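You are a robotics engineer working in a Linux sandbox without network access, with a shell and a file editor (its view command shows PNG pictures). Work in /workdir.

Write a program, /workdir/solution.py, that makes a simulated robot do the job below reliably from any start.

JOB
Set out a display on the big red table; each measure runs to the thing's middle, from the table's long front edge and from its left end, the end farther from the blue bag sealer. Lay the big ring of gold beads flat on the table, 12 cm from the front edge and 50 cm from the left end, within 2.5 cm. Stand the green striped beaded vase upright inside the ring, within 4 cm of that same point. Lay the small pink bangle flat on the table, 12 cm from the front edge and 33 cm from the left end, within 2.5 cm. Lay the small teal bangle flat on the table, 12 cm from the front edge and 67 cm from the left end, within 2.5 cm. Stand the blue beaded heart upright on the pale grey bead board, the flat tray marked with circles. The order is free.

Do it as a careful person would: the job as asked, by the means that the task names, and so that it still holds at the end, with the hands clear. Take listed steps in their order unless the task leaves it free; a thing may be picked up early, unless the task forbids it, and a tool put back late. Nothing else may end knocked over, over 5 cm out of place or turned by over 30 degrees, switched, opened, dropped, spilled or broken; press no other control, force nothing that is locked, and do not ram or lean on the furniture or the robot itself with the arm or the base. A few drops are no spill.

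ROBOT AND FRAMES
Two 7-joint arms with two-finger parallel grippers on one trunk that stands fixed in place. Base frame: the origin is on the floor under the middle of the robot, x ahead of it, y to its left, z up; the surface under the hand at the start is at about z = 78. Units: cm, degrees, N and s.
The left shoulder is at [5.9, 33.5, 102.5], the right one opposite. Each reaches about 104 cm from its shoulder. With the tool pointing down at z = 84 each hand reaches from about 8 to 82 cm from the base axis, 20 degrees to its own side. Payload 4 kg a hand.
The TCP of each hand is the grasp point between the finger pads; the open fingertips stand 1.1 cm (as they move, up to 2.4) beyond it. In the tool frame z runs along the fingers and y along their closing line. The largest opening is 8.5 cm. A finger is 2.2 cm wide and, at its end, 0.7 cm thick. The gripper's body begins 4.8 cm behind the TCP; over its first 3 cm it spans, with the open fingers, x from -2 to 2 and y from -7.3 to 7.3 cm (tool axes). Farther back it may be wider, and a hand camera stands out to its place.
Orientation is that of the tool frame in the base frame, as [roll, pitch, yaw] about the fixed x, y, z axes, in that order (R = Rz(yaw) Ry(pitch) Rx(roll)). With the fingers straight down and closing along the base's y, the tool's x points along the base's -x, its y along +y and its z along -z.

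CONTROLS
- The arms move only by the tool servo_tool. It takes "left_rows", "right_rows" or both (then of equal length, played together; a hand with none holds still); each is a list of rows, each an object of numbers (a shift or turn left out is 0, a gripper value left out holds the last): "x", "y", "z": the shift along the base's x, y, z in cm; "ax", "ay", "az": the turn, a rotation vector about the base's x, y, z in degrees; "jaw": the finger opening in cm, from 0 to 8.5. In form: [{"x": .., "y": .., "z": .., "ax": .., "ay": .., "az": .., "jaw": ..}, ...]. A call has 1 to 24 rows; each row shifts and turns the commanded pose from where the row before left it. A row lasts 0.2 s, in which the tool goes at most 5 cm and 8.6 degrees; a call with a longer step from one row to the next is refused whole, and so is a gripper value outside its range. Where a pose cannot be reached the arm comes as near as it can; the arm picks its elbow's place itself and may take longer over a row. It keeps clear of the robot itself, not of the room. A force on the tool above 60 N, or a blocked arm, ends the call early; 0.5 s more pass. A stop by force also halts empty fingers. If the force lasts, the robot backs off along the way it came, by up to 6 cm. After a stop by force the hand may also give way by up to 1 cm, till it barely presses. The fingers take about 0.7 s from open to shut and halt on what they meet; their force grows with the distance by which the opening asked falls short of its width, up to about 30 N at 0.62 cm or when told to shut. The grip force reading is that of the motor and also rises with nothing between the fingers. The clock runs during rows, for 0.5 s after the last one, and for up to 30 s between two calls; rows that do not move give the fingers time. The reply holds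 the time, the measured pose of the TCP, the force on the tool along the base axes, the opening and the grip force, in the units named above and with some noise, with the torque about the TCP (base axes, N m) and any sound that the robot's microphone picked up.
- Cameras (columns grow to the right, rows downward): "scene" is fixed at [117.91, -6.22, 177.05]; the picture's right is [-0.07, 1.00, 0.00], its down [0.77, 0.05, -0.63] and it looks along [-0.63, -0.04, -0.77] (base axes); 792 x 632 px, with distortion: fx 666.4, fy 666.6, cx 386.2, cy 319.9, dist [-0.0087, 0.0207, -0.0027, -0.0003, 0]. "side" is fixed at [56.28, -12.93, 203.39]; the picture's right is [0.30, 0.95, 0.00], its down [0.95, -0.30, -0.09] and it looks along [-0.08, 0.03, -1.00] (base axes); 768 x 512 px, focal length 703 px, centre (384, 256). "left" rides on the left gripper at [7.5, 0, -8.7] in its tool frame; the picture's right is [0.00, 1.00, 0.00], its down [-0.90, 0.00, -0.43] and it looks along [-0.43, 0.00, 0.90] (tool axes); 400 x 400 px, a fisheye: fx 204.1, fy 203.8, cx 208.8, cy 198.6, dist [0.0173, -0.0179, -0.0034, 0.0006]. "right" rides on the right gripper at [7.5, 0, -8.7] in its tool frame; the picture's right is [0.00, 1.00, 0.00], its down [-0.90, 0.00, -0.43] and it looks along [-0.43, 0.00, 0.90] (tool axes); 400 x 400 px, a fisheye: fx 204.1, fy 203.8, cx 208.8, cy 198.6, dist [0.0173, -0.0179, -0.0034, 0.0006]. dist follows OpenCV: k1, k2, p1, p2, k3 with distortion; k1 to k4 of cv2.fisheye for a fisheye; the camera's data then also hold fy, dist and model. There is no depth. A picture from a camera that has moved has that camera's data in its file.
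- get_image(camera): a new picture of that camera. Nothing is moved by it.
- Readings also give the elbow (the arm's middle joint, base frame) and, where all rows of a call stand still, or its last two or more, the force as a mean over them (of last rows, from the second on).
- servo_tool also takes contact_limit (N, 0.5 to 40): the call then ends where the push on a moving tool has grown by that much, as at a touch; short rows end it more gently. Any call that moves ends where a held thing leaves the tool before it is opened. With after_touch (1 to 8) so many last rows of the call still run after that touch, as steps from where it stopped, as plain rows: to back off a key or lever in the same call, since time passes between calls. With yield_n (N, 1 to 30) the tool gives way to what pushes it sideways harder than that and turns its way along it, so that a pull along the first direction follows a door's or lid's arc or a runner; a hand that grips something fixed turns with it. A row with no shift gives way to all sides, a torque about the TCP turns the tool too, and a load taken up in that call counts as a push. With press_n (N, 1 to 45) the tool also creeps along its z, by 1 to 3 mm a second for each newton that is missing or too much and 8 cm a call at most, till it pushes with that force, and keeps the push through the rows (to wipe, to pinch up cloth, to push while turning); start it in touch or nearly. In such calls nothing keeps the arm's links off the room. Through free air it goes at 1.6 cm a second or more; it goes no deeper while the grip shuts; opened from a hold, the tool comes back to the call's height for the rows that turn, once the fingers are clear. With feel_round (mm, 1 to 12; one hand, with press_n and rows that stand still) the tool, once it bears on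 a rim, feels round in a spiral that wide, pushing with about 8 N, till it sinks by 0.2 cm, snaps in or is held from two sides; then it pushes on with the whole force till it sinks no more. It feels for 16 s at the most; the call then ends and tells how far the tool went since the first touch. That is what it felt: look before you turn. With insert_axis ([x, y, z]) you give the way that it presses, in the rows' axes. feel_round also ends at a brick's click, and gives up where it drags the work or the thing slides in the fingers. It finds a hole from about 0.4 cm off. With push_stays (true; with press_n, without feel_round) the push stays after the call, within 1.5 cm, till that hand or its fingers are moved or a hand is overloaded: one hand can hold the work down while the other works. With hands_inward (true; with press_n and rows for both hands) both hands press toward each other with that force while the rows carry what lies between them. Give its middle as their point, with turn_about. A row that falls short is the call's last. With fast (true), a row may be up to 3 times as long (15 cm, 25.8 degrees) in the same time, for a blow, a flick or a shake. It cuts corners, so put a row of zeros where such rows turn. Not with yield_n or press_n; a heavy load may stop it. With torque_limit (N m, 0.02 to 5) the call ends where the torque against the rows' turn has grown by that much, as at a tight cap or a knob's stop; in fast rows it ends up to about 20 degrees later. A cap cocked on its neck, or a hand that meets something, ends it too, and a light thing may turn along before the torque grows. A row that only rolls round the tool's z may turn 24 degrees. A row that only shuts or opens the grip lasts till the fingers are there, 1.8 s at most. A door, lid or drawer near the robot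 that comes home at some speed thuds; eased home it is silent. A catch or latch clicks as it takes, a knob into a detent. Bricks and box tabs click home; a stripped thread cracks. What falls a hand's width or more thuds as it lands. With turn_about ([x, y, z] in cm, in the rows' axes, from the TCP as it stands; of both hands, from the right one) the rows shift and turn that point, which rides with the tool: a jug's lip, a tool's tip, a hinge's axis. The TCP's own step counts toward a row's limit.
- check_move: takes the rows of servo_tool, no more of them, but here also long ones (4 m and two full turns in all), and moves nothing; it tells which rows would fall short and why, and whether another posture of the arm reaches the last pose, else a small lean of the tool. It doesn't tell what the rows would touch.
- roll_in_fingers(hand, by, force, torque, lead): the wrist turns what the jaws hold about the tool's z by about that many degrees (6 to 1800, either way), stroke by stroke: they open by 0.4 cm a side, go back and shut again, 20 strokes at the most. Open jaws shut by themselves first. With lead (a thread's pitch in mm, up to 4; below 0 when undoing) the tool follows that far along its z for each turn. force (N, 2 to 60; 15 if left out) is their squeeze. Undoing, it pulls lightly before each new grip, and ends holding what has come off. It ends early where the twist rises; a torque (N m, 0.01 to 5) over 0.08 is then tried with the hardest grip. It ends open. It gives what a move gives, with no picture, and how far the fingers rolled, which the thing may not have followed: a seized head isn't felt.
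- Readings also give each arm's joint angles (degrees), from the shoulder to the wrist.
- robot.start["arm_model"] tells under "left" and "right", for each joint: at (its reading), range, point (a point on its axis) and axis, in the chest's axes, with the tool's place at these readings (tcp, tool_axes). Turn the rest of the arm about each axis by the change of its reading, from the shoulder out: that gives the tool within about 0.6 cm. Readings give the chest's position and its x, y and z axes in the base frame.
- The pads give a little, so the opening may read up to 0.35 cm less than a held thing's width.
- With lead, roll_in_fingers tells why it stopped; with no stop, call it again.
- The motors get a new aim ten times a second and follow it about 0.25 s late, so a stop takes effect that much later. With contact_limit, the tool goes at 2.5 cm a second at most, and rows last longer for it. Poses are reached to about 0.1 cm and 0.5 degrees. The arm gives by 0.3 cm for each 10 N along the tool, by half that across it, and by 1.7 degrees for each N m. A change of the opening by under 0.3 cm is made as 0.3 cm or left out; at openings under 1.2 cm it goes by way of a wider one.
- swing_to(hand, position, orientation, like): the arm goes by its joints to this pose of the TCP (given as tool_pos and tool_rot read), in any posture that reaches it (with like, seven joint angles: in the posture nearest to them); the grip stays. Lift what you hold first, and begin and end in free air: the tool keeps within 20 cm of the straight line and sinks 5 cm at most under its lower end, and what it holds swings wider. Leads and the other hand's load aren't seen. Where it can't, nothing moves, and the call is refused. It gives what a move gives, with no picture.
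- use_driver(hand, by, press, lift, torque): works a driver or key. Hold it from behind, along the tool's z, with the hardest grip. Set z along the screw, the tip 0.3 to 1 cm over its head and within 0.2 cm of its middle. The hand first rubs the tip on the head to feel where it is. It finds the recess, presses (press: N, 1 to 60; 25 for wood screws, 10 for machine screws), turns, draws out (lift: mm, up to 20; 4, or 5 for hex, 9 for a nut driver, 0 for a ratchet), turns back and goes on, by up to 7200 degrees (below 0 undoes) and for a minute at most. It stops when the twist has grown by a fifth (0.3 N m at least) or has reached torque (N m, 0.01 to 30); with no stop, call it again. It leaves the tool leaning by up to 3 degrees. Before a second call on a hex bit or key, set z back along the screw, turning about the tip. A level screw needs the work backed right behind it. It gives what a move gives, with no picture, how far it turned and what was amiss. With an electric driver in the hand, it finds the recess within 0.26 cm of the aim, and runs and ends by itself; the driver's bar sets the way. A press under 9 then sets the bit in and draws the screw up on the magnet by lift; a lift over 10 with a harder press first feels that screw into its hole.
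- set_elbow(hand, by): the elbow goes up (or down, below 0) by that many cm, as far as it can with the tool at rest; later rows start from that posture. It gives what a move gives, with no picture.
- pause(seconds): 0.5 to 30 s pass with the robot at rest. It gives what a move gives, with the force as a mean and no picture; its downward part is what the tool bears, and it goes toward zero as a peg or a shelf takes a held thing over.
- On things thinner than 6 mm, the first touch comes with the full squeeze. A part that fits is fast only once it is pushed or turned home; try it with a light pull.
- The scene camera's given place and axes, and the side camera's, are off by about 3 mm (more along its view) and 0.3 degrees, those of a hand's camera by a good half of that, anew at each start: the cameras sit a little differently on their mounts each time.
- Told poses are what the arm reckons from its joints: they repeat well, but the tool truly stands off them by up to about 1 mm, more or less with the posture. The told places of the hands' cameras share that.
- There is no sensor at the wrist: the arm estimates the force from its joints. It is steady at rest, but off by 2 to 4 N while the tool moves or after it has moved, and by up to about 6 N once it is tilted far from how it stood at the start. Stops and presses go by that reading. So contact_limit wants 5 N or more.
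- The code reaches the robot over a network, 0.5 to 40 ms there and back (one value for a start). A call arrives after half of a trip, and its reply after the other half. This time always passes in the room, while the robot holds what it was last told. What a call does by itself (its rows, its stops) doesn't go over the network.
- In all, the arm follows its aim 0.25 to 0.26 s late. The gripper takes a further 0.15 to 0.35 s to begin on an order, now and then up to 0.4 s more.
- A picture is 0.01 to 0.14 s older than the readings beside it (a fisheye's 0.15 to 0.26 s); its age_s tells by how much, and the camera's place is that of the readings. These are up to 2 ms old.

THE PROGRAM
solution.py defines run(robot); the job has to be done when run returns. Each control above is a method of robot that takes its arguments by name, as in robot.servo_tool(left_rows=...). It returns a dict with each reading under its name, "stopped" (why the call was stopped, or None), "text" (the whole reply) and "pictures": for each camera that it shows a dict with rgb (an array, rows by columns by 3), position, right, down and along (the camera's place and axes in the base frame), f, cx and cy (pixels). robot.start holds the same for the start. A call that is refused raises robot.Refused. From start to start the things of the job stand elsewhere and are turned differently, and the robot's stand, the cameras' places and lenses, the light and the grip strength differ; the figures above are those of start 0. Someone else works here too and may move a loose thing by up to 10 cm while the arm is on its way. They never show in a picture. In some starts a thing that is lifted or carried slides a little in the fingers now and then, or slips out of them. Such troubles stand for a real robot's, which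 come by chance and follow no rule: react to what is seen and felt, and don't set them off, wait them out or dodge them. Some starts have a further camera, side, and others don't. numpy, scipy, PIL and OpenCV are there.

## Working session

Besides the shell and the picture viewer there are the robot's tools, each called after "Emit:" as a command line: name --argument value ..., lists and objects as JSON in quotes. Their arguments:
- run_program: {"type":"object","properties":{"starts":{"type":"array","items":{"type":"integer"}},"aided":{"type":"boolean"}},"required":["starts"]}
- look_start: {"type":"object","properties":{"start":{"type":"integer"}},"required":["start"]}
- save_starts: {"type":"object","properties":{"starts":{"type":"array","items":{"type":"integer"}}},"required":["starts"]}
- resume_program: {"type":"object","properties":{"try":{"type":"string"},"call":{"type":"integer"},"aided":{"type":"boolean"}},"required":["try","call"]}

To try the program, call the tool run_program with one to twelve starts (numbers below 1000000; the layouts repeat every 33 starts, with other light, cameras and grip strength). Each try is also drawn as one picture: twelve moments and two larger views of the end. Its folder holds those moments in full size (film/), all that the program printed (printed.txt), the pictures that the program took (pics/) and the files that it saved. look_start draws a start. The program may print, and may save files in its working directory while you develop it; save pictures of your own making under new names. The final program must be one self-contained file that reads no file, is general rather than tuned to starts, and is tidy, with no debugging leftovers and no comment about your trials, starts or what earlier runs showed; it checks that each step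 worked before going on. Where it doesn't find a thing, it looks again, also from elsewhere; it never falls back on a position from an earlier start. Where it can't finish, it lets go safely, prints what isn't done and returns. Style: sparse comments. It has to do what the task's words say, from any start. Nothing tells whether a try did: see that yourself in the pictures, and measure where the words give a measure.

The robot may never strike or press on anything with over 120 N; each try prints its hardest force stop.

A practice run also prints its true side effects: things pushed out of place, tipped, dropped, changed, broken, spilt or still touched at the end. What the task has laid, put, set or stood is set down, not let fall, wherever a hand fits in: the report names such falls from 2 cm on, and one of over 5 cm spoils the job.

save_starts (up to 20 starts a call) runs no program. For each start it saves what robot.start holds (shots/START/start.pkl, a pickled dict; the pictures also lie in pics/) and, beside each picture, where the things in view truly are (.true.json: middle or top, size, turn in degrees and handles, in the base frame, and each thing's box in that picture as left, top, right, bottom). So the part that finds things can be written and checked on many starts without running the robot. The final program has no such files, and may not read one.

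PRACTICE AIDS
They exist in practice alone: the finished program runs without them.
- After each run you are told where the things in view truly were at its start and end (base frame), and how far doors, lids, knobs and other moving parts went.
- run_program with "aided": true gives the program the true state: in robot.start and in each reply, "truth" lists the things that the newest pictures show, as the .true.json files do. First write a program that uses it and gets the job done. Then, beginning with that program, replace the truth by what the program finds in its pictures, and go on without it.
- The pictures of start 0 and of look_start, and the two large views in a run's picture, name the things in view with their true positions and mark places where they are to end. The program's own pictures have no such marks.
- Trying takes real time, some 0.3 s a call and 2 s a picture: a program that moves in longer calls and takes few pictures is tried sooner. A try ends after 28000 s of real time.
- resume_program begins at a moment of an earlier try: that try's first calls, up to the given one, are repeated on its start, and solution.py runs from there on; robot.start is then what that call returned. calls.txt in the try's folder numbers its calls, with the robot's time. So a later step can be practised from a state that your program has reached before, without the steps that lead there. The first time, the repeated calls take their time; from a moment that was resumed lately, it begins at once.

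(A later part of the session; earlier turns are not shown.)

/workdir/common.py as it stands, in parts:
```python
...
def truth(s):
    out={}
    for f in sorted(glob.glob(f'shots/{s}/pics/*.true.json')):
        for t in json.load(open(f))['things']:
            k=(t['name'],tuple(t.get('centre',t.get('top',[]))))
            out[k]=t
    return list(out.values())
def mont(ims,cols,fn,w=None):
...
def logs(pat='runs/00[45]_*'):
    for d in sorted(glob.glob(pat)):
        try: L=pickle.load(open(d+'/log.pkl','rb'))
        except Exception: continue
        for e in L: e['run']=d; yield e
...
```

View /workdir/v/a.png

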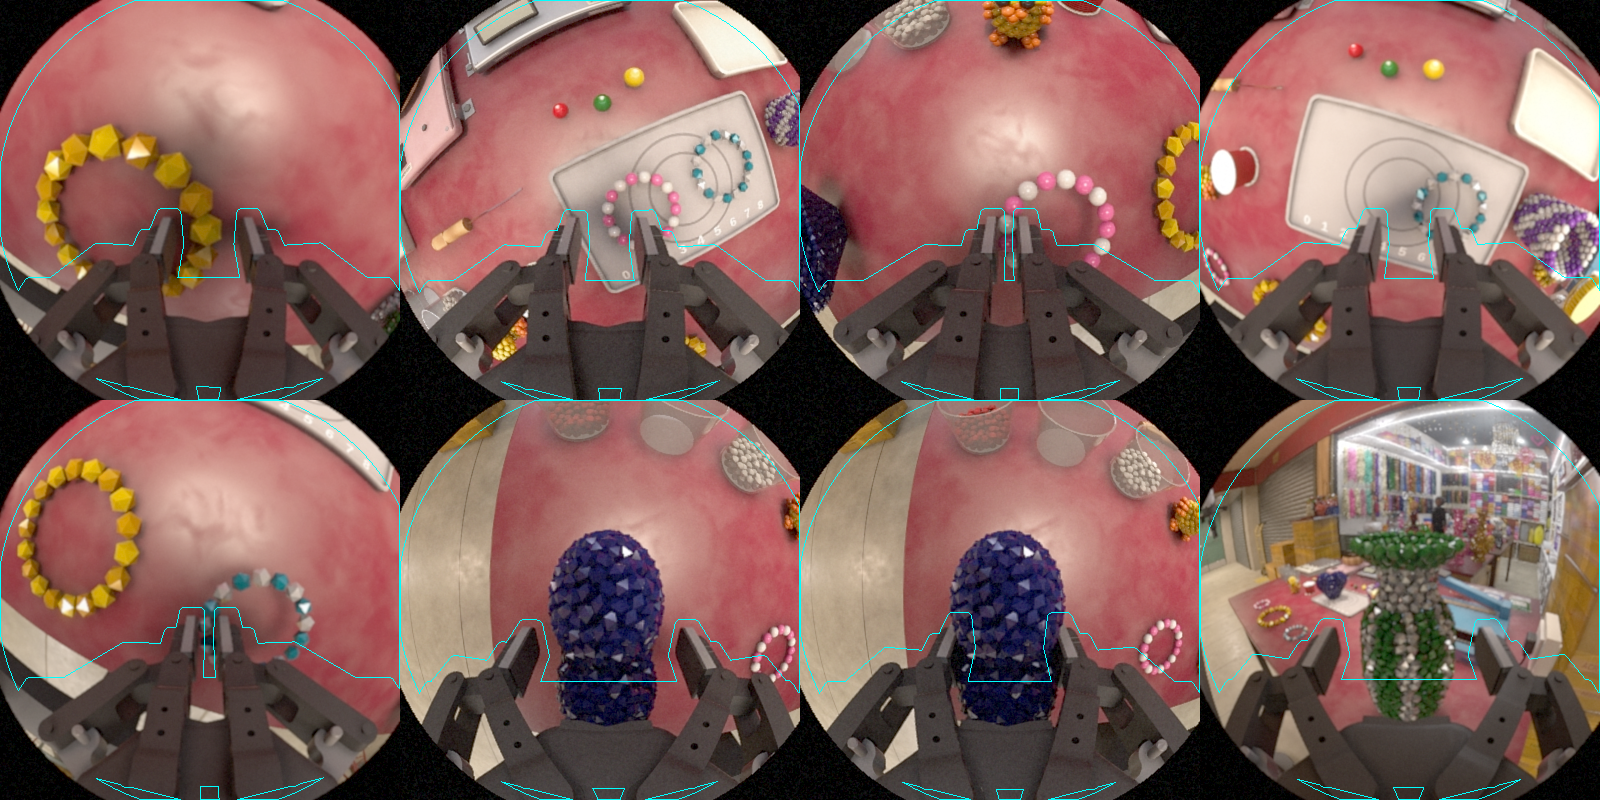

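```bash
cd /workdir && ls && cat src/a_head.py && cat src/b_vision.py
```

```text
common.py
events.py
fitshape.py
kin.py
pics
runs
shots
solution.py
src
start0
tv.py
v
"""Sets out the bead display: ring, bangles, heart and vase, each looked at before and after it is moved.

Lengths are in cm and angles in degrees. A hand's pose is (x, y, z, heading, tilt): the tool leans
from straight down by tilt towards heading, with its camera on the upper side.
"""
import itertools
from collections import namedtuple

import cv2
import numpy as np
from scipy import ndimage
from scipy.spatial import cKDTree
from scipy.spatial.transform import Rotation

TABLE_Z = 78.0
FROM_FRONT = 12.0
FROM_LEFT = {'ring': 50.0, 'pink': 33.0, 'teal': 67.0}
NAMES = {'ring': 'gold ring', 'pink': 'pink bangle', 'teal': 'teal bangle', 'heart': 'blue heart', 'vase': 'green vase'}

Hoop = namedtuple('Hoop', 'radius bead colour')
HOOPS = {'ring': Hoop(6.0, 2.0, 'gold'), 'pink': Hoop(3.4, 1.2, 'pink'), 'teal': Hoop(3.4, 1.2, 'teal')}
BOARD_HALF = np.array([12.0, 7.5])
BOARD_FLOOR, BOARD_RIM = 0.5, 1.2
VASE_PROFILE = [(3.5, 0.0), (3.6, 1.5), (5.2, 3.5), (6.0, 6.0), (6.5, 12.0), (5.9, 18.0), (5.4, 20.3), (4.2, 22.4),
                (3.5, 24.2), (3.5, 26.4), (4.2, 27.2), (6.05, 29.2), (5.7, 30.0)]
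UP = np.array([0.0, 0.0, 1.0])

Place = namedtuple('Place', 'at axes')


class Trouble(Exception):
    """A step did not work; the job looks again and tries anew."""


def turn(axis, degrees):
    return Rotation.from_euler(axis, degrees, degrees=True).as_matrix()


def direction(heading):
    return np.array([np.cos(np.radians(heading)), np.sin(np.radians(heading)), 0.0])


def heading_of(vector):
    return np.degrees(np.arctan2(vector[1], vector[0]))


def wrap(angle):
    return (angle + 180) % 360 - 180


def gap(a, b):
    return np.hypot(a[0] - b[0], a[1] - b[1])


def ramp(values, low, high):
    return np.clip((values - low) / (high - low), 0, 1)


def ellipse(rx, ry, z, count=24):
    a = np.linspace(0, 2 * np.pi, count, endpoint=False)
    return np.c_[rx * np.cos(a), ry * np.sin(a), np.full(count, z)]


def box(xs, ys, zs):
    return np.array(list(itertools.product(xs, ys, zs)), float)


def placed(points, place):
    return points @ place.axes.T + place.at


def tool_axes(pose):
    """The tool's axes as columns, for one pose or for rows of poses."""
    h, t = np.radians(pose[..., 3]), np.radians(pose[..., 4])
    x = np.stack([np.cos(t) * np.cos(h), np.cos(t) * np.sin(h), np.sin(t)], -1)
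    z = np.stack([np.sin(t) * np.cos(h), np.sin(t) * np.sin(h), -np.cos(t)], -1)
    return np.stack([x, np.cross(z, x), z], -1)


def fingertip(opening):
    """How far the fingertips stand beyond the TCP; they swing on 5.7 cm links."""
    return np.sqrt(5.7 ** 2 - (opening / 2 - 0.6) ** 2) - 3.3


BALL = np.vstack([ellipse(np.cos(e), np.cos(e), np.sin(e)) for e in np.radians(np.arange(-82.5, 90, 15))])
HEART = [BALL * (3.46, 2.68, 3.33) + (side * 2.5, 0, 7.68) for side in (-1, 1)]
HEART.append(np.vstack([ellipse(1.43, 0.69, 0.0), ellipse(5.63, 2.73, 5.7)]))
VASE = [np.vstack([ellipse(r, r, z) for r, z in part]) for part in (VASE_PROFILE[2:8], VASE_PROFILE[10:])]

# parts: convex pieces in the thing's colour; weave: the widest break in that colour; lying: its pose when fallen
Solid = namedtuple('Solid', 'parts colour middle weave lying')
SOLIDS = {'heart': Solid(HEART, 'blue', 6.5, 1.0, Place(np.array([0, 0, 0.7]), turn('x', 80))),
          'vase': Solid(VASE, 'green', 15.0, 2.6, Place(np.array([0, 0, 6.5]), turn('x', 90)))}


class View:
    """One picture with its camera, and how much each pixel looks like each colour."""

    def __init__(self, picture, tool=None, opening=None):
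        self.picture = picture
        self.at = np.array(picture['position'], float)
        self.axes = np.array([picture['right'], picture['down'], picture['along']], float)
        self.focal = np.array([picture['f'], picture.get('fy', picture['f'])])
        self.centre = np.array([picture['cx'], picture['cy']])
        self.fisheye = picture.get('model') == 'fisheye'
        rgb = cv2.GaussianBlur(picture['rgb'].astype(np.float32), (0, 0), 0.7)
        log = np.log(rgb + 3)
        red, blue = log[..., 0] - log[..., 1] - 0.12, log[..., 2] - log[..., 1] + 0.08
        self.size = np.array(rgb.shape[1::-1])
        self.free = np.ones(rgb.shape[:2], np.float32)
        if self.fisheye:
            rows, columns = np.indices(rgb.shape[:2])
            self.free *= np.hypot(columns - self.centre[0], rows - self.centre[1]) < 1.04 * self.focal[0]
        if tool is not None:
            self.free *= self.outline([placed(part, tool) for part in gripper_parts(opening)]) < 0.02
        lit = ramp(rgb.max(2) / np.median(rgb.max(2)[self.free > 0]), 0.3, 0.6)
        self.colours = {
            'gold': ramp(-blue, 0.35, 0.9) * ramp(red, -0.2, 0.0) * ramp(-red, -0.95, -0.7),
            'pink': ramp(blue - 0.2 * red, 0.03, 0.15) * ramp(red, 0.15, 0.4) * ramp(red - blue, 0.0, 0.15) * lit,
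            'teal': ramp(-red, 0.08, 0.35) * ramp(blue, -0.3, -0.1) * ramp(-blue, -0.5, -0.3),
            'blue': ramp(blue - np.maximum(red, 0), 0.15, 0.45) * ramp(red, -0.55, -0.35),
            'green': ramp(-red, 0.0, 0.35) * ramp(-blue, 0.1, 0.45),
            'grey': ramp(-np.abs(red), -0.17, -0.09) * ramp(-np.abs(blue), -0.17, -0.09) * lit,
            'table': ramp(red, 0.1, 0.24) * ramp(-np.abs(blue - 0.1 * red), -0.3, -0.18)}

    def project(self, points):
        x, y, z = np.moveaxis((points - self.at) @ self.axes.T, -1, 0)
        k = self.picture.get('dist')
        if self.fisheye:
            radius = np.hypot(x, y) + 1e-9
            t = np.minimum(np.arctan2(radius, z), 1.4)
            scale = t * (1 + k[0] * t ** 2 + k[1] * t ** 4 + k[2] * t ** 6 + k[3] * t ** 8) / radius
            u, v = x * scale, y * scale
        else:
            u, v = (np.clip(a / np.maximum(z, 1e-3), -1.5, 1.5) for a in (x, y))
            if k is not None:
                r2 = u * u + v * v
                scale = 1 + k[0] * r2 + k[1] * r2 ** 2 + k[4] * r2 ** 3
                u, v = (u * scale + 2 * k[2] * u * v + k[3] * (r2 + 2 * u * u),
                        v * scale + 2 * k[3] * u * v + k[2] * (r2 + 2 * v * v))
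        return np.stack([u, v], -1) * self.focal + self.centre

    def rough_ray(self, pixel):
        uv = (np.asarray(pixel) - self.centre) / self.focal
        radius = np.hypot(*uv) + 1e-9
        return np.r_[uv, radius / np.tan(radius) if self.fisheye else 1.0] @ self.axes

    def read(self, points, *colours):
        """For a 2-D array of points: whether each is in sight, then its share of each colour."""
        pixels = self.project(points).astype(np.float32)
        images = [self.free] + [self.colours[c] * self.free for c in colours]
        return [cv2.remap(image, pixels, None, cv2.INTER_LINEAR) for image in images]

    def outline(self, parts, window=None):
        """The soft silhouette of convex parts, within a window (left, top, right, bottom)."""
        window = np.r_[0, 0, self.size] if window is None else window
        width, height = window[2:] - window[:2]
        fine = 4 if max(width, height) < 160 else 2
        canvas = np.zeros((height * fine, width * fine), np.uint8)
        for part in parts:
            corners = (self.project(part) - window[:2] + 0.5) * fine - 0.5
            hull = cv2.convexHull(corners.astype(np.float32))
            cv2.fillConvexPoly(canvas, np.round(hull * 16).astype(np.int32), 255, cv2.LINE_8, 4)
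        small = cv2.resize(canvas, (width, height), interpolation=cv2.INTER_AREA)
        return cv2.GaussianBlur(small.astype(np.float32) / 255, (0, 0), 1.0)


def gripper_parts(opening):
    half, tip = opening / 2, fingertip(opening)
    parts = [box((-3.0, 3.0), (-4.0, 4.0), (-7.0, -5.4)), box((-2.0, 2.0), (-7.5, 7.5), (-7.5, -5.2))]
    for side in (-1, 1):
        knuckle = box((-1.6, 1.6), side * np.array([half - 0.2, half + 3.4]), (tip - 5.6, tip - 4.0))
        parts.append(box((-1.3, 1.3), side * np.array([half - 0.15, half + 1.0]), (tip - 4.0, tip + 0.1)))
        parts.append(box((-1.0, 1.0), side * np.array([half, half + 1.7]), (tip - 4.0, tip - 1.8)))
        parts.append(np.vstack([knuckle, box((-2.1, 2.1), side * np.array([0.5, 7.5]), (-7.5,))]))
    return parts


def level_grid(near, reach, step, z):
    """Points on a level plane: round a known place, or else over all that the arms can reach."""
    low, high = ((25, -85), (100, 70)) if near is None else (near[:2] - reach, near[:2] + reach)
    x, y = np.meshgrid(np.arange(low[0], high[0], step), np.arange(low[1], high[1], step), indexing='ij')
    return np.stack([x, y, np.full(x.shape, z)], -1)


def kernel_points(reach, step):
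    span = np.arange(-round(reach / step), round(reach / step) + 1) * step
    return np.stack(np.meshgrid(span, span, indexing='ij'), -1)


def local_mean(values, seen, kernel):
    """The mean of the seen values under the kernel at each cell, and the share that is seen."""
    kernel = (kernel / kernel.sum()).astype(np.float32)
    share = cv2.filter2D(seen, -1, kernel, borderType=cv2.BORDER_CONSTANT)
    return cv2.filter2D(values, -1, kernel, borderType=cv2.BORDER_CONSTANT) / np.maximum(share, 0.05), share


def find_corner(views):
    """The table's front left corner, with x into the table and y along its front edge, or None."""
    step, front, left = 0.2, [], []
    grid = level_grid(np.array([50.0, 25.0]), np.array([32.0, 60.0]), step, TABLE_Z)
    for view in views:
        seen, red = view.read(grid, 'table')
        labels, count = ndimage.label(cv2.GaussianBlur(red, (0, 0), 1.0) > 0.5)
        if count == 0:
            continue
        top = labels == 1 + np.argmax(np.bincount(labels.ravel())[1:])
        sure = ndimage.binary_erosion(seen > 0.99, iterations=5)
        i, j = top.argmax(0), np.arange(top.shape[1])
        front.append(grid[i, j][top[i, j] & sure[i, j]] - (step / 2, 0, 0))
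        i, j = np.arange(top.shape[0]), top.shape[1] - 1 - top[:, ::-1].argmax(1)
        left.append(grid[i, j][top[i, j] & sure[i, j]] + (0, step / 2, 0))
    if not front or not sum(map(len, front)) or not sum(map(len, left)):
        return None

    def edge(points, normal):
        offsets = np.sort(points @ normal)
        counts = np.searchsorted(offsets, offsets + 0.5) - np.arange(len(offsets))
        first = counts.argmax()
        return counts[first] * step, offsets[first:first + counts[first]].mean()

    front, left = np.vstack(front), np.vstack(left)
    yaws = np.arange(-25, 25, 0.1)
    lengths = np.array([edge(front, direction(yaw))[0] + edge(left, direction(yaw + 90))[0] for yaw in yaws])
    yaw = yaws[lengths > 0.98 * lengths.max()].mean()
    (front_length, depth), (left_length, across) = edge(front, direction(yaw)), edge(left, direction(yaw + 90))
    if front_length < 25 or left_length < 12:
        return None
    return Place(depth * direction(yaw) + across * direction(yaw + 90) + TABLE_Z * UP, turn('z', yaw))


def find_board(view, near=None):
    """The bead board as a grey rectangle of its size with red table round it, or None."""
    step = 0.5
    grid = level_grid(near, 28.0, step, TABLE_Z + BOARD_RIM)
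    seen, grey, red = view.read(grid, 'grey', 'table')
    offsets, best = kernel_points(17.0, step), (0.62, None)
    for yaw in range(0, 180, 5):
        outside = (np.abs(offsets @ turn('z', yaw)[:2, :2]) - BOARD_HALF).max(-1)
        inner, inner_seen = local_mean(grey - 2 * red, seen, (outside < 0) * np.where(outside > -1.5, 3.0, 1.0))
        outer, outer_seen = local_mean(red - grey, seen, (outside > 0) & (outside < 1.5))
        score = np.where((inner_seen > 0.6) & (outer_seen > 0.65), (2 * inner + outer) / 3, 0)
        cell = np.unravel_index(score.argmax(), score.shape)
        if score[cell] > best[0]:
            best = score[cell], Place(np.r_[grid[cell][:2], TABLE_Z], turn('z', yaw))
    return best[1]


def find_hoop(view, hoop, floor, near=None):
    """A ring or bangle that lies flat, or None; floor gives the height of what lies under a point."""
    step = hoop.bead / 6
    grid = level_grid(near, 20.0, step, (TABLE_Z if near is None else floor(near)) + hoop.bead / 2)
    seen, colour = view.read(grid, hoop.colour)
    off = np.abs(np.linalg.norm(kernel_points(hoop.radius + 1.5 * hoop.bead, step), axis=-1) - hoop.radius) / hoop.bead
    beads, share = local_mean(colour, seen, off < 0.35)
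    score = np.where(share > 0.4, beads - 2 * local_mean(colour, seen, (off > 0.9) & (off < 1.5))[0], 0)
    at = grid[np.unravel_index(score.argmax(), score.shape)].copy()
    if score.max() < 0.15:
        return None
    spokes = ellipse(1, 1, 0, 120)
    offsets = np.linspace(-0.9, 0.9, 19) * hoop.bead
    for _ in range(6):
        at[2] = floor(at) + hoop.bead / 2
        seen, colour = view.read(at + spokes[:, None] * (hoop.radius + offsets)[:, None], hoop.colour)
        whole = seen[:, 3:-3].min(1) > 0.9
        weight = colour.sum(1) * whole
        normal = spokes[:, :2].T @ (spokes[:, :2] * weight[:, None]) + np.eye(2)
        at[:2] += np.linalg.solve(normal, spokes[:, :2].T @ (colour @ offsets * whole))
    sectors = whole.reshape(8, -1).mean(1) > 0.7
    beaded = (colour[:, 5:-5].max(1) * whole).reshape(8, -1).mean(1)[sectors] > 0.12
    if beaded.sum() < 3 or beaded.mean() < 0.7:
        return None
    return Place(np.r_[at[:2], floor(at)], np.eye(3))


def fit_outline(view, solid, place_of, count, pull=0.0):
    """Fits count numbers, from which place_of makes a pose, to the thing's colour. Gives the pose and the overlap."""
    x, steps = np.zeros(count), np.eye(count)
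    distance = np.linalg.norm(placed(solid.middle * UP, place_of(x)) - view.at)
    size = int(min(solid.weave * view.focal[0] / distance, 31)) | 1
    disc = cv2.getStructuringElement(cv2.MORPH_ELLIPSE, (size, size))
    shown = cv2.morphologyEx(view.colours[solid.colour] * view.free, cv2.MORPH_CLOSE, disc)
    shown = np.maximum(shown, ndimage.binary_erosion(ndimage.binary_fill_holes(shown > 0.5)))
    overlap = 0.0
    for step in (0.8, 0.8, 0.5, 0.4, 0.3, 0.2, 0.15, 0.15, 0.15):
        pixels = view.project(placed(np.vstack(solid.parts), place_of(x)))
        margin = 2.5 * view.focal[0] / distance
        window = np.r_[np.maximum(pixels.min(0) - margin, 0), np.minimum(pixels.max(0) + margin, view.size)].astype(int)
        if (window[2:] - window[:2]).min() < 6:
            return place_of(x), 0.0
        area = np.s_[window[1]:window[3], window[0]:window[2]]

        def drawn(values):
            place = place_of(values)
            return (view.outline([placed(part, place) for part in solid.parts], window) * view.free[area]).ravel()

        model, target = drawn(x), (shown[area] * view.free[area]).ravel()
        overlap = np.minimum(model, target).sum() / (np.maximum(model, target).sum() + 1)
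        slope = np.array([drawn(x + step * d) - drawn(x - step * d) for d in steps]) / (2 * step)
        x -= np.clip(np.linalg.solve(slope @ slope.T + (1 + pull) * steps, slope @ (model - target) + pull * x), -2, 2)
    return place_of(x), overlap


def fit_resting(view, solid, rest, middle, yaw, floor):
    """Fits where a thing rests, upright or fallen as rest says, from a guess at its middle and its yaw."""
    def place_of(x):
        axes = turn('z', yaw + 12 * x[2]) @ rest.axes
        at = np.r_[middle[:2] + x[:2] - solid.middle * axes[:2, 2], 0]
        return Place(at + (floor(middle) + rest.at[2]) * UP, axes)
    return fit_outline(view, solid, place_of, 3)


def find_solid(view, solid, floor, near=None):
    """The heart or the vase, upright or fallen, or None."""
    standing = Place(np.zeros(3), np.eye(3))
    patches, count = ndimage.label(ndimage.binary_closing(view.colours[solid.colour] * view.free > 0.5, iterations=4))
    sizes = np.bincount(patches.ravel())[1:]
    spots = [np.argwhere(patches == 1 + i).mean(0)[::-1] for i in np.argsort(-sizes)[:4] if sizes[i] > 60]

    def guesses(heights):
        for spot, height in itertools.product(spots, heights):
            ray = view.rough_ray(spot)
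            middle = view.at + ray * (TABLE_Z + height - view.at[2]) / min(ray[2], -1e-3)
            if 25 < middle[0] < 95 and -85 < middle[1] < 70 and (near is None or gap(middle, near.at) < 35):
                yield middle

    yaws, heights = ((0, 60, 120), [solid.middle]) if solid.colour == 'blue' else ((0,), [solid.middle, 28.0])
    trials = [(standing, near.at, heading_of(near.axes[:, 0]))] if near is not None else []
    trials += [(standing, middle, yaw) for middle in guesses(heights) for yaw in yaws]
    trials += [(solid.lying, middle, yaw) for middle in guesses([5.0]) for yaw in range(0, 360, 60)]
    best = None, 0.0
    for rest, middle, yaw in trials:
        place, overlap = fit_resting(view, solid, rest, middle, yaw, floor)
        seen, = view.read(placed(np.vstack(solid.parts), place)[None])
        if seen.mean() > 0.5 and overlap > best[1]:
            best = place, overlap
        if best[1] > 0.9:
            break
    return best
```

```bash
cd /workdir && cat solution.py && cat common.py tv.py kin.py
```

```text
import pickle, numpy as np
from scipy.spatial.transform import Rotation as Rot
np.set_printoptions(precision=2, suppress=True, linewidth=200)
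Z = 78.0
SH = {'left': np.array([5.9, 33.5, 102.5]), 'right': np.array([5.9, -33.5, 102.5])}
def frame(h, t):
    h, t = np.radians([h, t])
    z = np.array([np.sin(t) * np.cos(h), np.sin(t) * np.sin(h), -np.cos(t)])
    x = np.array([np.cos(t) * np.cos(h), np.cos(t) * np.sin(h), np.sin(t)])
    return np.c_[x, np.cross(z, x), z]
def bearing(hand, p):
    return np.degrees(np.arctan2(p[1] - SH[hand][1], p[0] - SH[hand][0]))
def beyond(w): return 1.1 + 1.3 * np.sqrt(max(0, 1 - (w / 8.5) ** 2))
class B:
    def __init__(s, robot):
        s.r = robot; s.st = dict(robot.start); s.log = []; s.calls = []
    def up(s, r, tag, hand):
        s.st.update(r); s.calls.append((tag, hand, {k: v for k, v in s.st.items() if k not in ('pictures', 'arm_model')})); pickle.dump(s.calls, open('calls.pkl', 'wb'))
        s.out(f"{tag:10s} t={s.st['clock']} {s.st[hand+'_tool_pos']} {s.st[hand+'_tool_rot']} F={s.st[hand+'_contact_force']} T={s.st[hand+'_ft_torque']} o={s.st[hand+'_opening']} g={s.st[hand+'_gripper_force']} q={s.st[hand+'_joint angles']} stop={r['stopped']}", [l for l in r['text'].split('\n') if not l.startswith(('left_', 'right_', 'clock', 'chest', 'left joints', 'right joints'))])
        return r
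    def out(s, *a):
        with open('out.txt', 'a') as f: print(*a, file=f)
    def pose(s, hand):
        return np.array(s.st[hand + '_tool_pos']), Rot.from_euler('xyz', s.st[hand + '_tool_rot'], degrees=True).as_matrix()
    def move(s, hand, way, jaw=None, step=4.0, tag='move', **kw):
        p, R = s.pose(hand); rows = []
        for p1, R1 in way:
            d = np.array(p1) - p; a = np.degrees(Rot.from_matrix(R1 @ R.T).as_rotvec())
            n = int(max(np.linalg.norm(d) / step, np.linalg.norm(a) / (2 * step)) + 1)
            rows += [dict(zip(('x', 'y', 'z', 'ax', 'ay', 'az'), map(float, np.r_[d, a] / n))) for _ in range(n)]
            p, R = np.array(p1), R1
        if jaw is not None: rows[0]['jaw'] = jaw
        for i in range(0, len(rows), 24):
            r = s.up(s.r.servo_tool(**{hand + '_rows': rows[i:i + 24]}, **kw), tag, hand)
            if r['stopped']: break
        s.out('      err', s.pose(hand)[0] - p, np.degrees(Rot.from_matrix(s.pose(hand)[1] @ R.T).as_rotvec()))
        return r
    def jaw(s, hand, w):
        return s.up(s.r.servo_tool(**{hand + '_rows': [{'jaw': w}, {}]}), 'jaw', hand)
    def swing(s, hand, p, R, like):
        return s.up(s.r.swing_to(hand=hand, position=[float(v) for v in p], orientation=Rot.from_matrix(R).as_euler('xyz', degrees=True).tolist(), like=[float(v) for v in like]), 'swing', hand)
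    def pic(s, cam, tag):
        r = s.r.get_image(camera=cam)
        s.st['truth'] = r['truth']
        s.log.append(dict(tag=tag, cam=cam, pic=r['pictures'][cam], truth=r['truth'], st={k: v for k, v in s.st.items() if k not in ('pictures', 'truth')}))
        pickle.dump(s.log, open('log.pkl', 'wb'))
        s.out('   pic', tag)
    def find(s, name, near=None):
        c = [t for t in s.st['truth'] if t['name'] == name]
        if near is not None: c.sort(key=lambda t: np.linalg.norm(np.array(t.get('centre', t.get('top')))[:2] - near[:2]))
        return c[0]
def need_tilt(hand, p, D=70.5):
    for t in range(0, 60, 1):
        if np.linalg.norm(p - 31 * frame(bearing(hand, p), t)[:, 2] - SH[hand]) < D: return t
    return 60
def hoop(b, hand, name, c, goal, rad, thick, side):
    U = np.array([0, 0, 1.])
    def grasp(c, t=None):
        h = bearing(hand, c); R = frame(h, 0); g = c + side * rad * R[:, 1]
        t = need_tilt(hand, g + U) if t is None else t
        R = frame(h, t)
        tip = g + U * (-thick / 2 + 0.15 + 1.1 * np.sin(np.radians(t)))
        tip = tip + 0.7 * min(1, t / 25) * frame(h, 0)[:, 0]
        return tip - beyond(thick) * R[:, 2], R, t
    g, R, t = grasp(c)
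    b.move(hand, [(g + 20 * U - 5 * frame(bearing(hand, c), 0)[:, 0], R)], jaw=8.5); b.pic(hand, name + ' high')
    b.move(hand, [(g + 7 * U, R)], jaw=thick + 2.2); b.pic(hand, name + ' hover')
    c = np.array(b.find(name, c)['centre']); g, R, t = grasp(c); b.out('tilt', t, g)
    b.move(hand, [(g + 3 * U, R)]); b.move(hand, [(g, R)], step=1, contact_limit=8); b.pic(hand, name + ' at')
    b.jaw(hand, 0)
    b.move(hand, [(g + 3 * U, R)], step=1.5); b.pic(hand, name + ' held')
    g2, R2, _ = grasp(np.r_[goal, Z + thick / 2], t)
    b.move(hand, [(g2 + 3 * U, R2)], step=2.5); b.pic(hand, name + ' held2')
    b.move(hand, [(g2, R2)], step=1, contact_limit=6)
    b.jaw(hand, thick + 2)
    b.move(hand, [(g2 + 10 * U, R2)], step=2); b.pic(hand, name + ' done')
    b.move(hand, [(g2 + 20 * U, R2)])
def run(robot):
    b = B(robot); U = np.array([0, 0, 1.]); T0 = list(b.st['truth'])
    e = b.find('threading table front edge')['top']; x0, y0 = e[0] - 12.5, e[1] + 65
    bang = sorted([np.array(t['centre']) for t in T0 if t['name'] == 'bead bangle'], key=lambda c: -c[1])
    ring = np.array(b.find('bead ring')['centre']); vase = np.array(b.find('striped beaded vase')['centre']); heart = b.find('beaded heart'); board = np.array(b.find('bead board')['top'])
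    for hand, sg in (('right', -1), ('left', 1)):
        p, R = b.pose(hand)
        b.move(hand, [(np.r_[p[:2], 119], R)])
        home = np.array([46, 30 * sg, 119.])
        b.swing(hand, home, frame(0, 10), [0, 10, 0, 70, 0, 90, 0]); b.pic(hand, 'survey')
    b.move('left', [((45, 45, 110), frame(0, 10))]); b.pic('left', 'corner')
    b.move('right', [((48, -15, 118), frame(0, 10))])
    hoop(b, 'right', 'bead ring', ring, (x0 + 12, y0 - 50), 6.0, 2.0, 1)
    b.move('right', [((40, -18, 105), frame(10, 0))])
    hoop(b, 'left', 'bead bangle', bang[0], (x0 + 12, y0 - 33), 3.4, 1.2, -1)
    b.move('left', [((42, 30, 108), frame(0, 10))])
    hoop(b, 'right', 'bead bangle', bang[1], (x0 + 12, y0 - 67), 3.4, 1.2, -1)
    b.move('right', [((40, -18, 118), frame(10, 10))])
    hand = 'left'
    c = np.array(heart['centre']); goal = board + (-1.5, 3, 0); goal[2] = 85.8
    t = max(need_tilt(hand, goal + U * 3), 0)
    def hgrasp(heart):
        c = np.array(heart['centre']); a = bearing(hand, c); h = a + (heart['yaw'] - a + 90) % 180 - 90
        R = frame(h, t); return np.r_[c[:2], 85.0] - 0.9 * R[:, 2], R
    g, R = hgrasp(heart)
    b.move(hand, [(np.r_[c[:2], 108], frame(bearing(hand, c), 5))], jaw=8.5); b.pic(hand, 'heart high')
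    b.move(hand, [(g + 14 * U, R)]); b.pic(hand, 'heart mid')
    b.move(hand, [(g + 7 * U, R)]); b.pic(hand, 'heart hover')
    g, R = hgrasp(b.find('beaded heart')); b.out('tilt', t)
    b.move(hand, [(g + 7 * U, R)]); b.move(hand, [(g, R)], step=1, contact_limit=6); b.pic(hand, 'heart at')
    b.jaw(hand, 0); pass
    b.move(hand, [(g + 3 * U, R)], step=1); b.pic(hand, 'heart held')
    R2 = frame(bearing(hand, goal), t); g2 = np.r_[goal[:2], 85.5] - 0.9 * R2[:, 2]
    m = np.array([x0 + 16, goal[1] + 12, g2[2] + 3])
    b.move(hand, [(np.r_[x0 + 12, y0 - 30, g2[2] + 3], frame(bearing(hand, m) / 2, t)), (m, R2), (g2 + 3 * U, R2)], step=2.5); b.pic(hand, 'heart held2'); b.pic('scene', 'heart held2')
    b.move(hand, [(g2 - 0.2 * U, R2)], step=0.7, contact_limit=6); b.pic(hand, 'heart down')
    b.jaw(hand, 8.5)
    b.move(hand, [(g2 - 8 * R2[:, 2], R2)], step=1.5); b.pic(hand, 'heart done')
    b.move(hand, [(g2 - 20 * R2[:, 2], R2), ((40, 42, 112), frame(0, 10))])
    hand = 'right'
    b.move(hand, [((min(vase[0] - 4, 46), vase[1] + 3, 121), frame(bearing(hand, vase), 15))], jaw=8.5); b.pic(hand, 'vase top')
    def vgrasp(c):
        return np.r_[c[:2], 103.4], frame(bearing(hand, c) + 55, 90)
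    g, R = vgrasp(vase); W = g - 44 * R[:, 2]
    b.swing(hand, g - 13 * R[:, 2] + 16 * U, R, [bearing(hand, W), 30, 0, 110, 88, -90, -12]); b.pic(hand, 'vase high')
    b.move(hand, [(g - 13 * R[:, 2], R)]); b.pic(hand, 'vase pre')
    g, R = vgrasp(np.array(b.find('striped beaded vase')['centre']))
    b.move(hand, [(g - 7 * R[:, 2], R)]); b.pic(hand, 'vase near')
    b.move(hand, [(g, R)], step=1, contact_limit=6); b.pic(hand, 'vase at')
    b.jaw(hand, 0)
    b.move(hand, [(g + 3.5 * U, R)], step=1); b.pic(hand, 'vase held')
    g2, R2 = vgrasp(np.array([x0 + 12, y0 - 50]))
    way = [vgrasp(g + (g2 - g) * f) for f in np.linspace(0, 1, 6)[1:]]
    b.move(hand, [(p + 3.5 * U, R) for p, R in way], step=2.5); b.pic(hand, 'vase held2'); b.pic('scene', 'vase held2'); b.pic('left', 'vase held2')
    b.move(hand, [(g2 - 0.3 * U, R2)], step=0.7, contact_limit=6)
    b.jaw(hand, 8.5)
    b.move(hand, [(g2 - 13 * R2[:, 2], R2)], step=1.5); b.pic(hand, 'vase done')
    b.pic('scene', 'end')
import pickle, json, glob, numpy as np, cv2
def load(s): return pickle.load(open(f'shots/{s}/start.pkl','rb'))
def truth(s):
    out={}
    for f in sorted(glob.glob(f'shots/{s}/pics/*.true.json')):
        for t in json.load(open(f))['things']:
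            k=(t['name'],tuple(t.get('centre',t.get('top',[]))))
            out[k]=t
    return list(out.values())
def mont(ims,cols,fn,w=None):
    if w: ims=[cv2.resize(i,(w,int(i.shape[0]*w/i.shape[1])),interpolation=cv2.INTER_AREA) for i in ims]
    H=max(i.shape[0] for i in ims);W=max(i.shape[1] for i in ims)
    rows=(len(ims)+cols-1)//cols
    M=np.zeros((rows*H,cols*W,3),np.uint8)
    for k,i in enumerate(ims):
        if i.ndim==2: i=np.dstack([i]*3)
        M[k//cols*H:k//cols*H+i.shape[0],k%cols*W:k%cols*W+i.shape[1]]=i
    cv2.imwrite(fn,M[...,::-1])
def project(pic,P):
    P=np.asarray(P,float); d=P-np.asarray(pic['position'])
    x=d@np.asarray(pic['right']); y=d@np.asarray(pic['down']); z=d@np.asarray(pic['along'])
    k=pic.get('dist'); f=pic['f']; fy=pic.get('fy',f)
    if pic.get('model')=='fisheye':
        r=np.hypot(x,y)+1e-9; t=np.arctan2(r,z); td=t*(1+k[0]*t**2+k[1]*t**4+k[2]*t**6+k[3]*t**8)
        u,v=x/r*td,y/r*td
    else:
        u,v=x/z,y/z
        if k is not None:
            r2=u*u+v*v; s=1+k[0]*r2+k[1]*r2*r2+k[4]*r2**3
            u,v=u*s+2*k[2]*u*v+k[3]*(r2+2*u*u), v*s+k[2]*(r2+2*v*v)+2*k[3]*u*v
    return np.stack([f*u+pic['cx'],fy*v+pic['cy']],-1)
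def sample(pic,P,img=None):
    uv=project(pic,P).astype(np.float32)
    return cv2.remap(pic['rgb'] if img is None else img,uv[...,0],uv[...,1],cv2.INTER_CUBIC)
def getp(s,name): return [t for t in truth(s) if t['name']==name]
def logs(pat='runs/00[45]_*'):
    for d in sorted(glob.glob(pat)):
        try: L=pickle.load(open(d+'/log.pkl','rb'))
        except Exception: continue
        for e in L: e['run']=d; yield e
def th(e,name): return [t for t in e['truth'] if t['name']==name]
import time,sys
exec(open('src/a_head.py').read()+open('src/b_vision.py').read())
from common import *
np.set_printoptions(precision=2,suppress=True,linewidth=200)
def mkview(pic,st,cam):
    if cam in('left','right'): return View(pic,Place(np.array(st[cam+'_tool_pos']),turn('xyz',st[cam+'_tool_rot'])),st[cam+'_opening'])
    return View(pic)
def floor_of(T):
    b=[t for t in T if t['name']=='bead board' and 'top' in t]
    if not b: return lambda p:78.
    b=b[0]['top']; return lambda p:78.5 if abs(p[0]-b[0])<7.5 and abs(p[1]-b[1])<12 else 78.
def rep(S):
    for k in S:
        v=S[k]; ok=np.array([x for x in v if x is not None])
        print(f'{k:34s} {len(ok)}/{len(v)}',*( ('mean',ok.mean(0),'maxabs',np.abs(ok).max(0),'min',ok[:,-1].min().round(2)) if len(ok) else ()))
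import numpy as np
from scipy.spatial.transform import Rotation as Rot
def frame(h,t):
    h,t=np.radians([h,t]); z=np.array([np.sin(t)*np.cos(h),np.sin(t)*np.sin(h),-np.cos(t)]); x=np.array([np.cos(t)*np.cos(h),np.cos(t)*np.sin(h),np.sin(t)])
    return np.c_[x,np.cross(z,x),z]
class Kin:
    def __init__(s,start,hand):
        m=start['arm_model'][hand]; C=np.array(start['chest axes']).T; c=np.array(start['chest position'])
        s.at=np.array(m['at']); s.lim=np.array(m['range']); s.pt=np.array(m['point'])@C.T+c; s.ax=np.array(m['axis'])@C.T
        s.ax/=np.linalg.norm(s.ax,axis=1)[:,None]
        s.tcp=C@m['tcp']+c; s.R=C@np.array(m['tool_axes']).T
    def fk(s,q):
        R=np.eye(3); t=np.zeros(3); P=[];A=[]
        Rs=Rot.from_rotvec(s.ax*np.radians(q-s.at)[:,None]).as_matrix()
        for i in range(7):
            P.append(R@s.pt[i]+t); A.append(R@s.ax[i])
            t=R@(s.pt[i]-Rs[i]@s.pt[i])+t; R=R@Rs[i]
        return R@s.tcp+t,R@s.R,np.array(P),np.array(A)
    def ik(s,p,R,q,n=100):
        q=np.array(q,float)
        for _ in range(n):
            tp,tR,P,A=s.fk(q)
            e=np.r_[p-tp,30*Rot.from_matrix(R@tR.T).as_rotvec()]
            if np.linalg.norm(e)<0.02: break
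            J=np.r_[np.cross(A,tp-P).T,30*A.T]
            dq=np.degrees(J.T@np.linalg.solve(J@J.T+4*np.eye(6),e)); dq*=min(1,15/np.abs(dq).max())
            q=np.clip(q+dq,s.lim[:,0],s.lim[:,1])
        return q,np.linalg.norm(e)
```

View /workdir/start0/pics/000_scene.png

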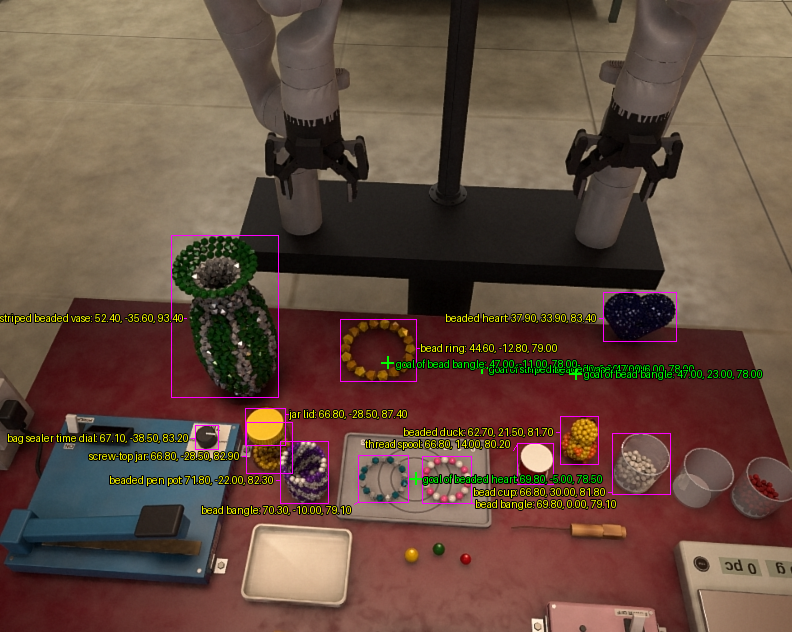

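```bash
cd /workdir && cat > t1.py <<'E'
from tv import *
L=list(logs('runs/005_start1'))
print([ (e['tag'],e['cam']) for e in L])
ims=[]
for e in L:
    if e['cam'] in('left','right'):
        im=e['pic']['rgb'].copy(); cv2.putText(im,e['tag'],(5,20),0,0.7,(255,255,0),2); ims.append(im)
mont(ims,7,'v/a.png',w=280)
for t in truth(0): print({k:v for k,v in t.items() if k!='box'})
E
python t1.py
```

```text
[('survey', 'right'), ('survey', 'left'), ('corner', 'left'), ('bead ring high', 'right'), ('bead ring hover', 'right'), ('bead ring at', 'right'), ('bead ring held', 'right'), ('bead ring held2', 'right'), ('bead ring done', 'right'), ('bead bangle high', 'left'), ('bead bangle hover', 'left'), ('bead bangle at', 'left'), ('bead bangle held', 'left'), ('bead bangle held2', 'left'), ('bead bangle done', 'left'), ('bead bangle high', 'right'), ('bead bangle hover', 'right'), ('bead bangle at', 'right'), ('bead bangle held', 'right'), ('bead bangle held2', 'right'), ('bead bangle done', 'right'), ('heart high', 'left'), ('heart mid', 'left'), ('heart hover', 'left'), ('heart at', 'left'), ('heart held', 'left'), ('heart held2', 'left'), ('heart held2', 'scene'), ('heart down', 'left'), ('heart done', 'left'), ('vase top', 'right'), ('vase high', 'right'), ('vase pre', 'right'), ('vase near', 'right'), ('vase at', 'right'), ('vase held', 'right'), ('vase held2', 'right'), ('vase held2', 'scene'), ('vase held2', 'left'), ('vase done', 'right'), ('end', 'scene')]
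{'name': 'bead ring', 'centre': [44.6, -12.8, 79.0], 'size': [14.0, 13.8, 2.0], 'yaw': -168.0, 'tilt': 0, 'foot_top_z': [78.0, 80.0]}
{'name': 'threading table front edge', 'top': [47.5, -9.0, 78.0], 'size': [112.0, 22.0], 'yaw': -90.0}
{'name': 'striped beaded vase', 'centre': [52.4, -35.6, 93.4], 'size': [13.6, 13.6, 30.7], 'yaw': -55.0, 'tilt': 0, 'foot_top_z': [78.0, 108.7]}
{'name': 'bead bangle', 'centre': [69.8, 0.0, 79.1], 'size': [7.9, 8.0, 1.2], 'yaw': -90.0, 'tilt': 0, 'foot_top_z': [78.5, 79.7]}
{'name': 'bead bangle', 'centre': [70.3, -10.0, 79.1], 'size': [7.9, 8.0, 1.2], 'yaw': -90.0, 'tilt': 0, 'foot_top_z': [78.5, 79.7]}
{'name': 'beaded heart', 'centre': [37.9, 33.9, 83.4], 'size': [11.8, 5.4, 10.9], 'yaw': -90.0, 'tilt': 0, 'foot_top_z': [78.0, 88.9]}
{'name': 'bead board', 'top': [69.8, -5.0, 78.5], 'size': [20.0, 12.0], 'yaw': -90.0}
{'name': 'jar lid', 'centre': [66.8, -28.5, 87.4], 'size': [5.8, 5.7, 1.5], 'yaw': -90.0, 'tilt': 0, 'foot_top_z': [86.6, 88.1]}
{'name': 'beaded duck', 'centre': [62.7, 21.5, 81.7], 'size': [5.0, 5.9, 7.4], 'yaw': -110.0, 'tilt': 0, 'foot_top_z': [78.0, 85.4]}
{'name': 'screw-top jar', 'centre': [66.8, -28.5, 82.9], 'size': [6.8, 6.8, 9.8], 'yaw': -90.0, 'tilt': 0, 'foot_top_z': [78.0, 87.8]}
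{'name': 'bag sealer time dial', 'centre': [67.1, -38.5, 83.2], 'handles': [[67.1, -38.5, 83.6]], 'moves': 'turns', 'axis': [0.0, 0.0, -1.0], 'pivot': [67.1, -38.5, 82.0], 'now': 0.0, 'shut_open': [0.0, 180.0]}
{'name': 'bead cup', 'centre': [66.8, 30.0, 81.8], 'size': [7.2, 7.0, 7.5], 'yaw': -90.0, 'tilt': 0, 'foot_top_z': [78.0, 85.5]}
{'name': 'beaded pen pot', 'centre': [71.8, -22.0, 82.3], 'size': [7.0, 7.0, 8.5], 'yaw': -90.0, 'tilt': 0, 'foot_top_z': [78.0, 86.5]}
{'name': 'thread spool', 'centre': [66.8, 14.0, 80.2], 'size': [5.0, 4.9, 4.5], 'yaw': -90.0, 'tilt': 0, 'foot_top_z': [78.0, 82.5]}
```

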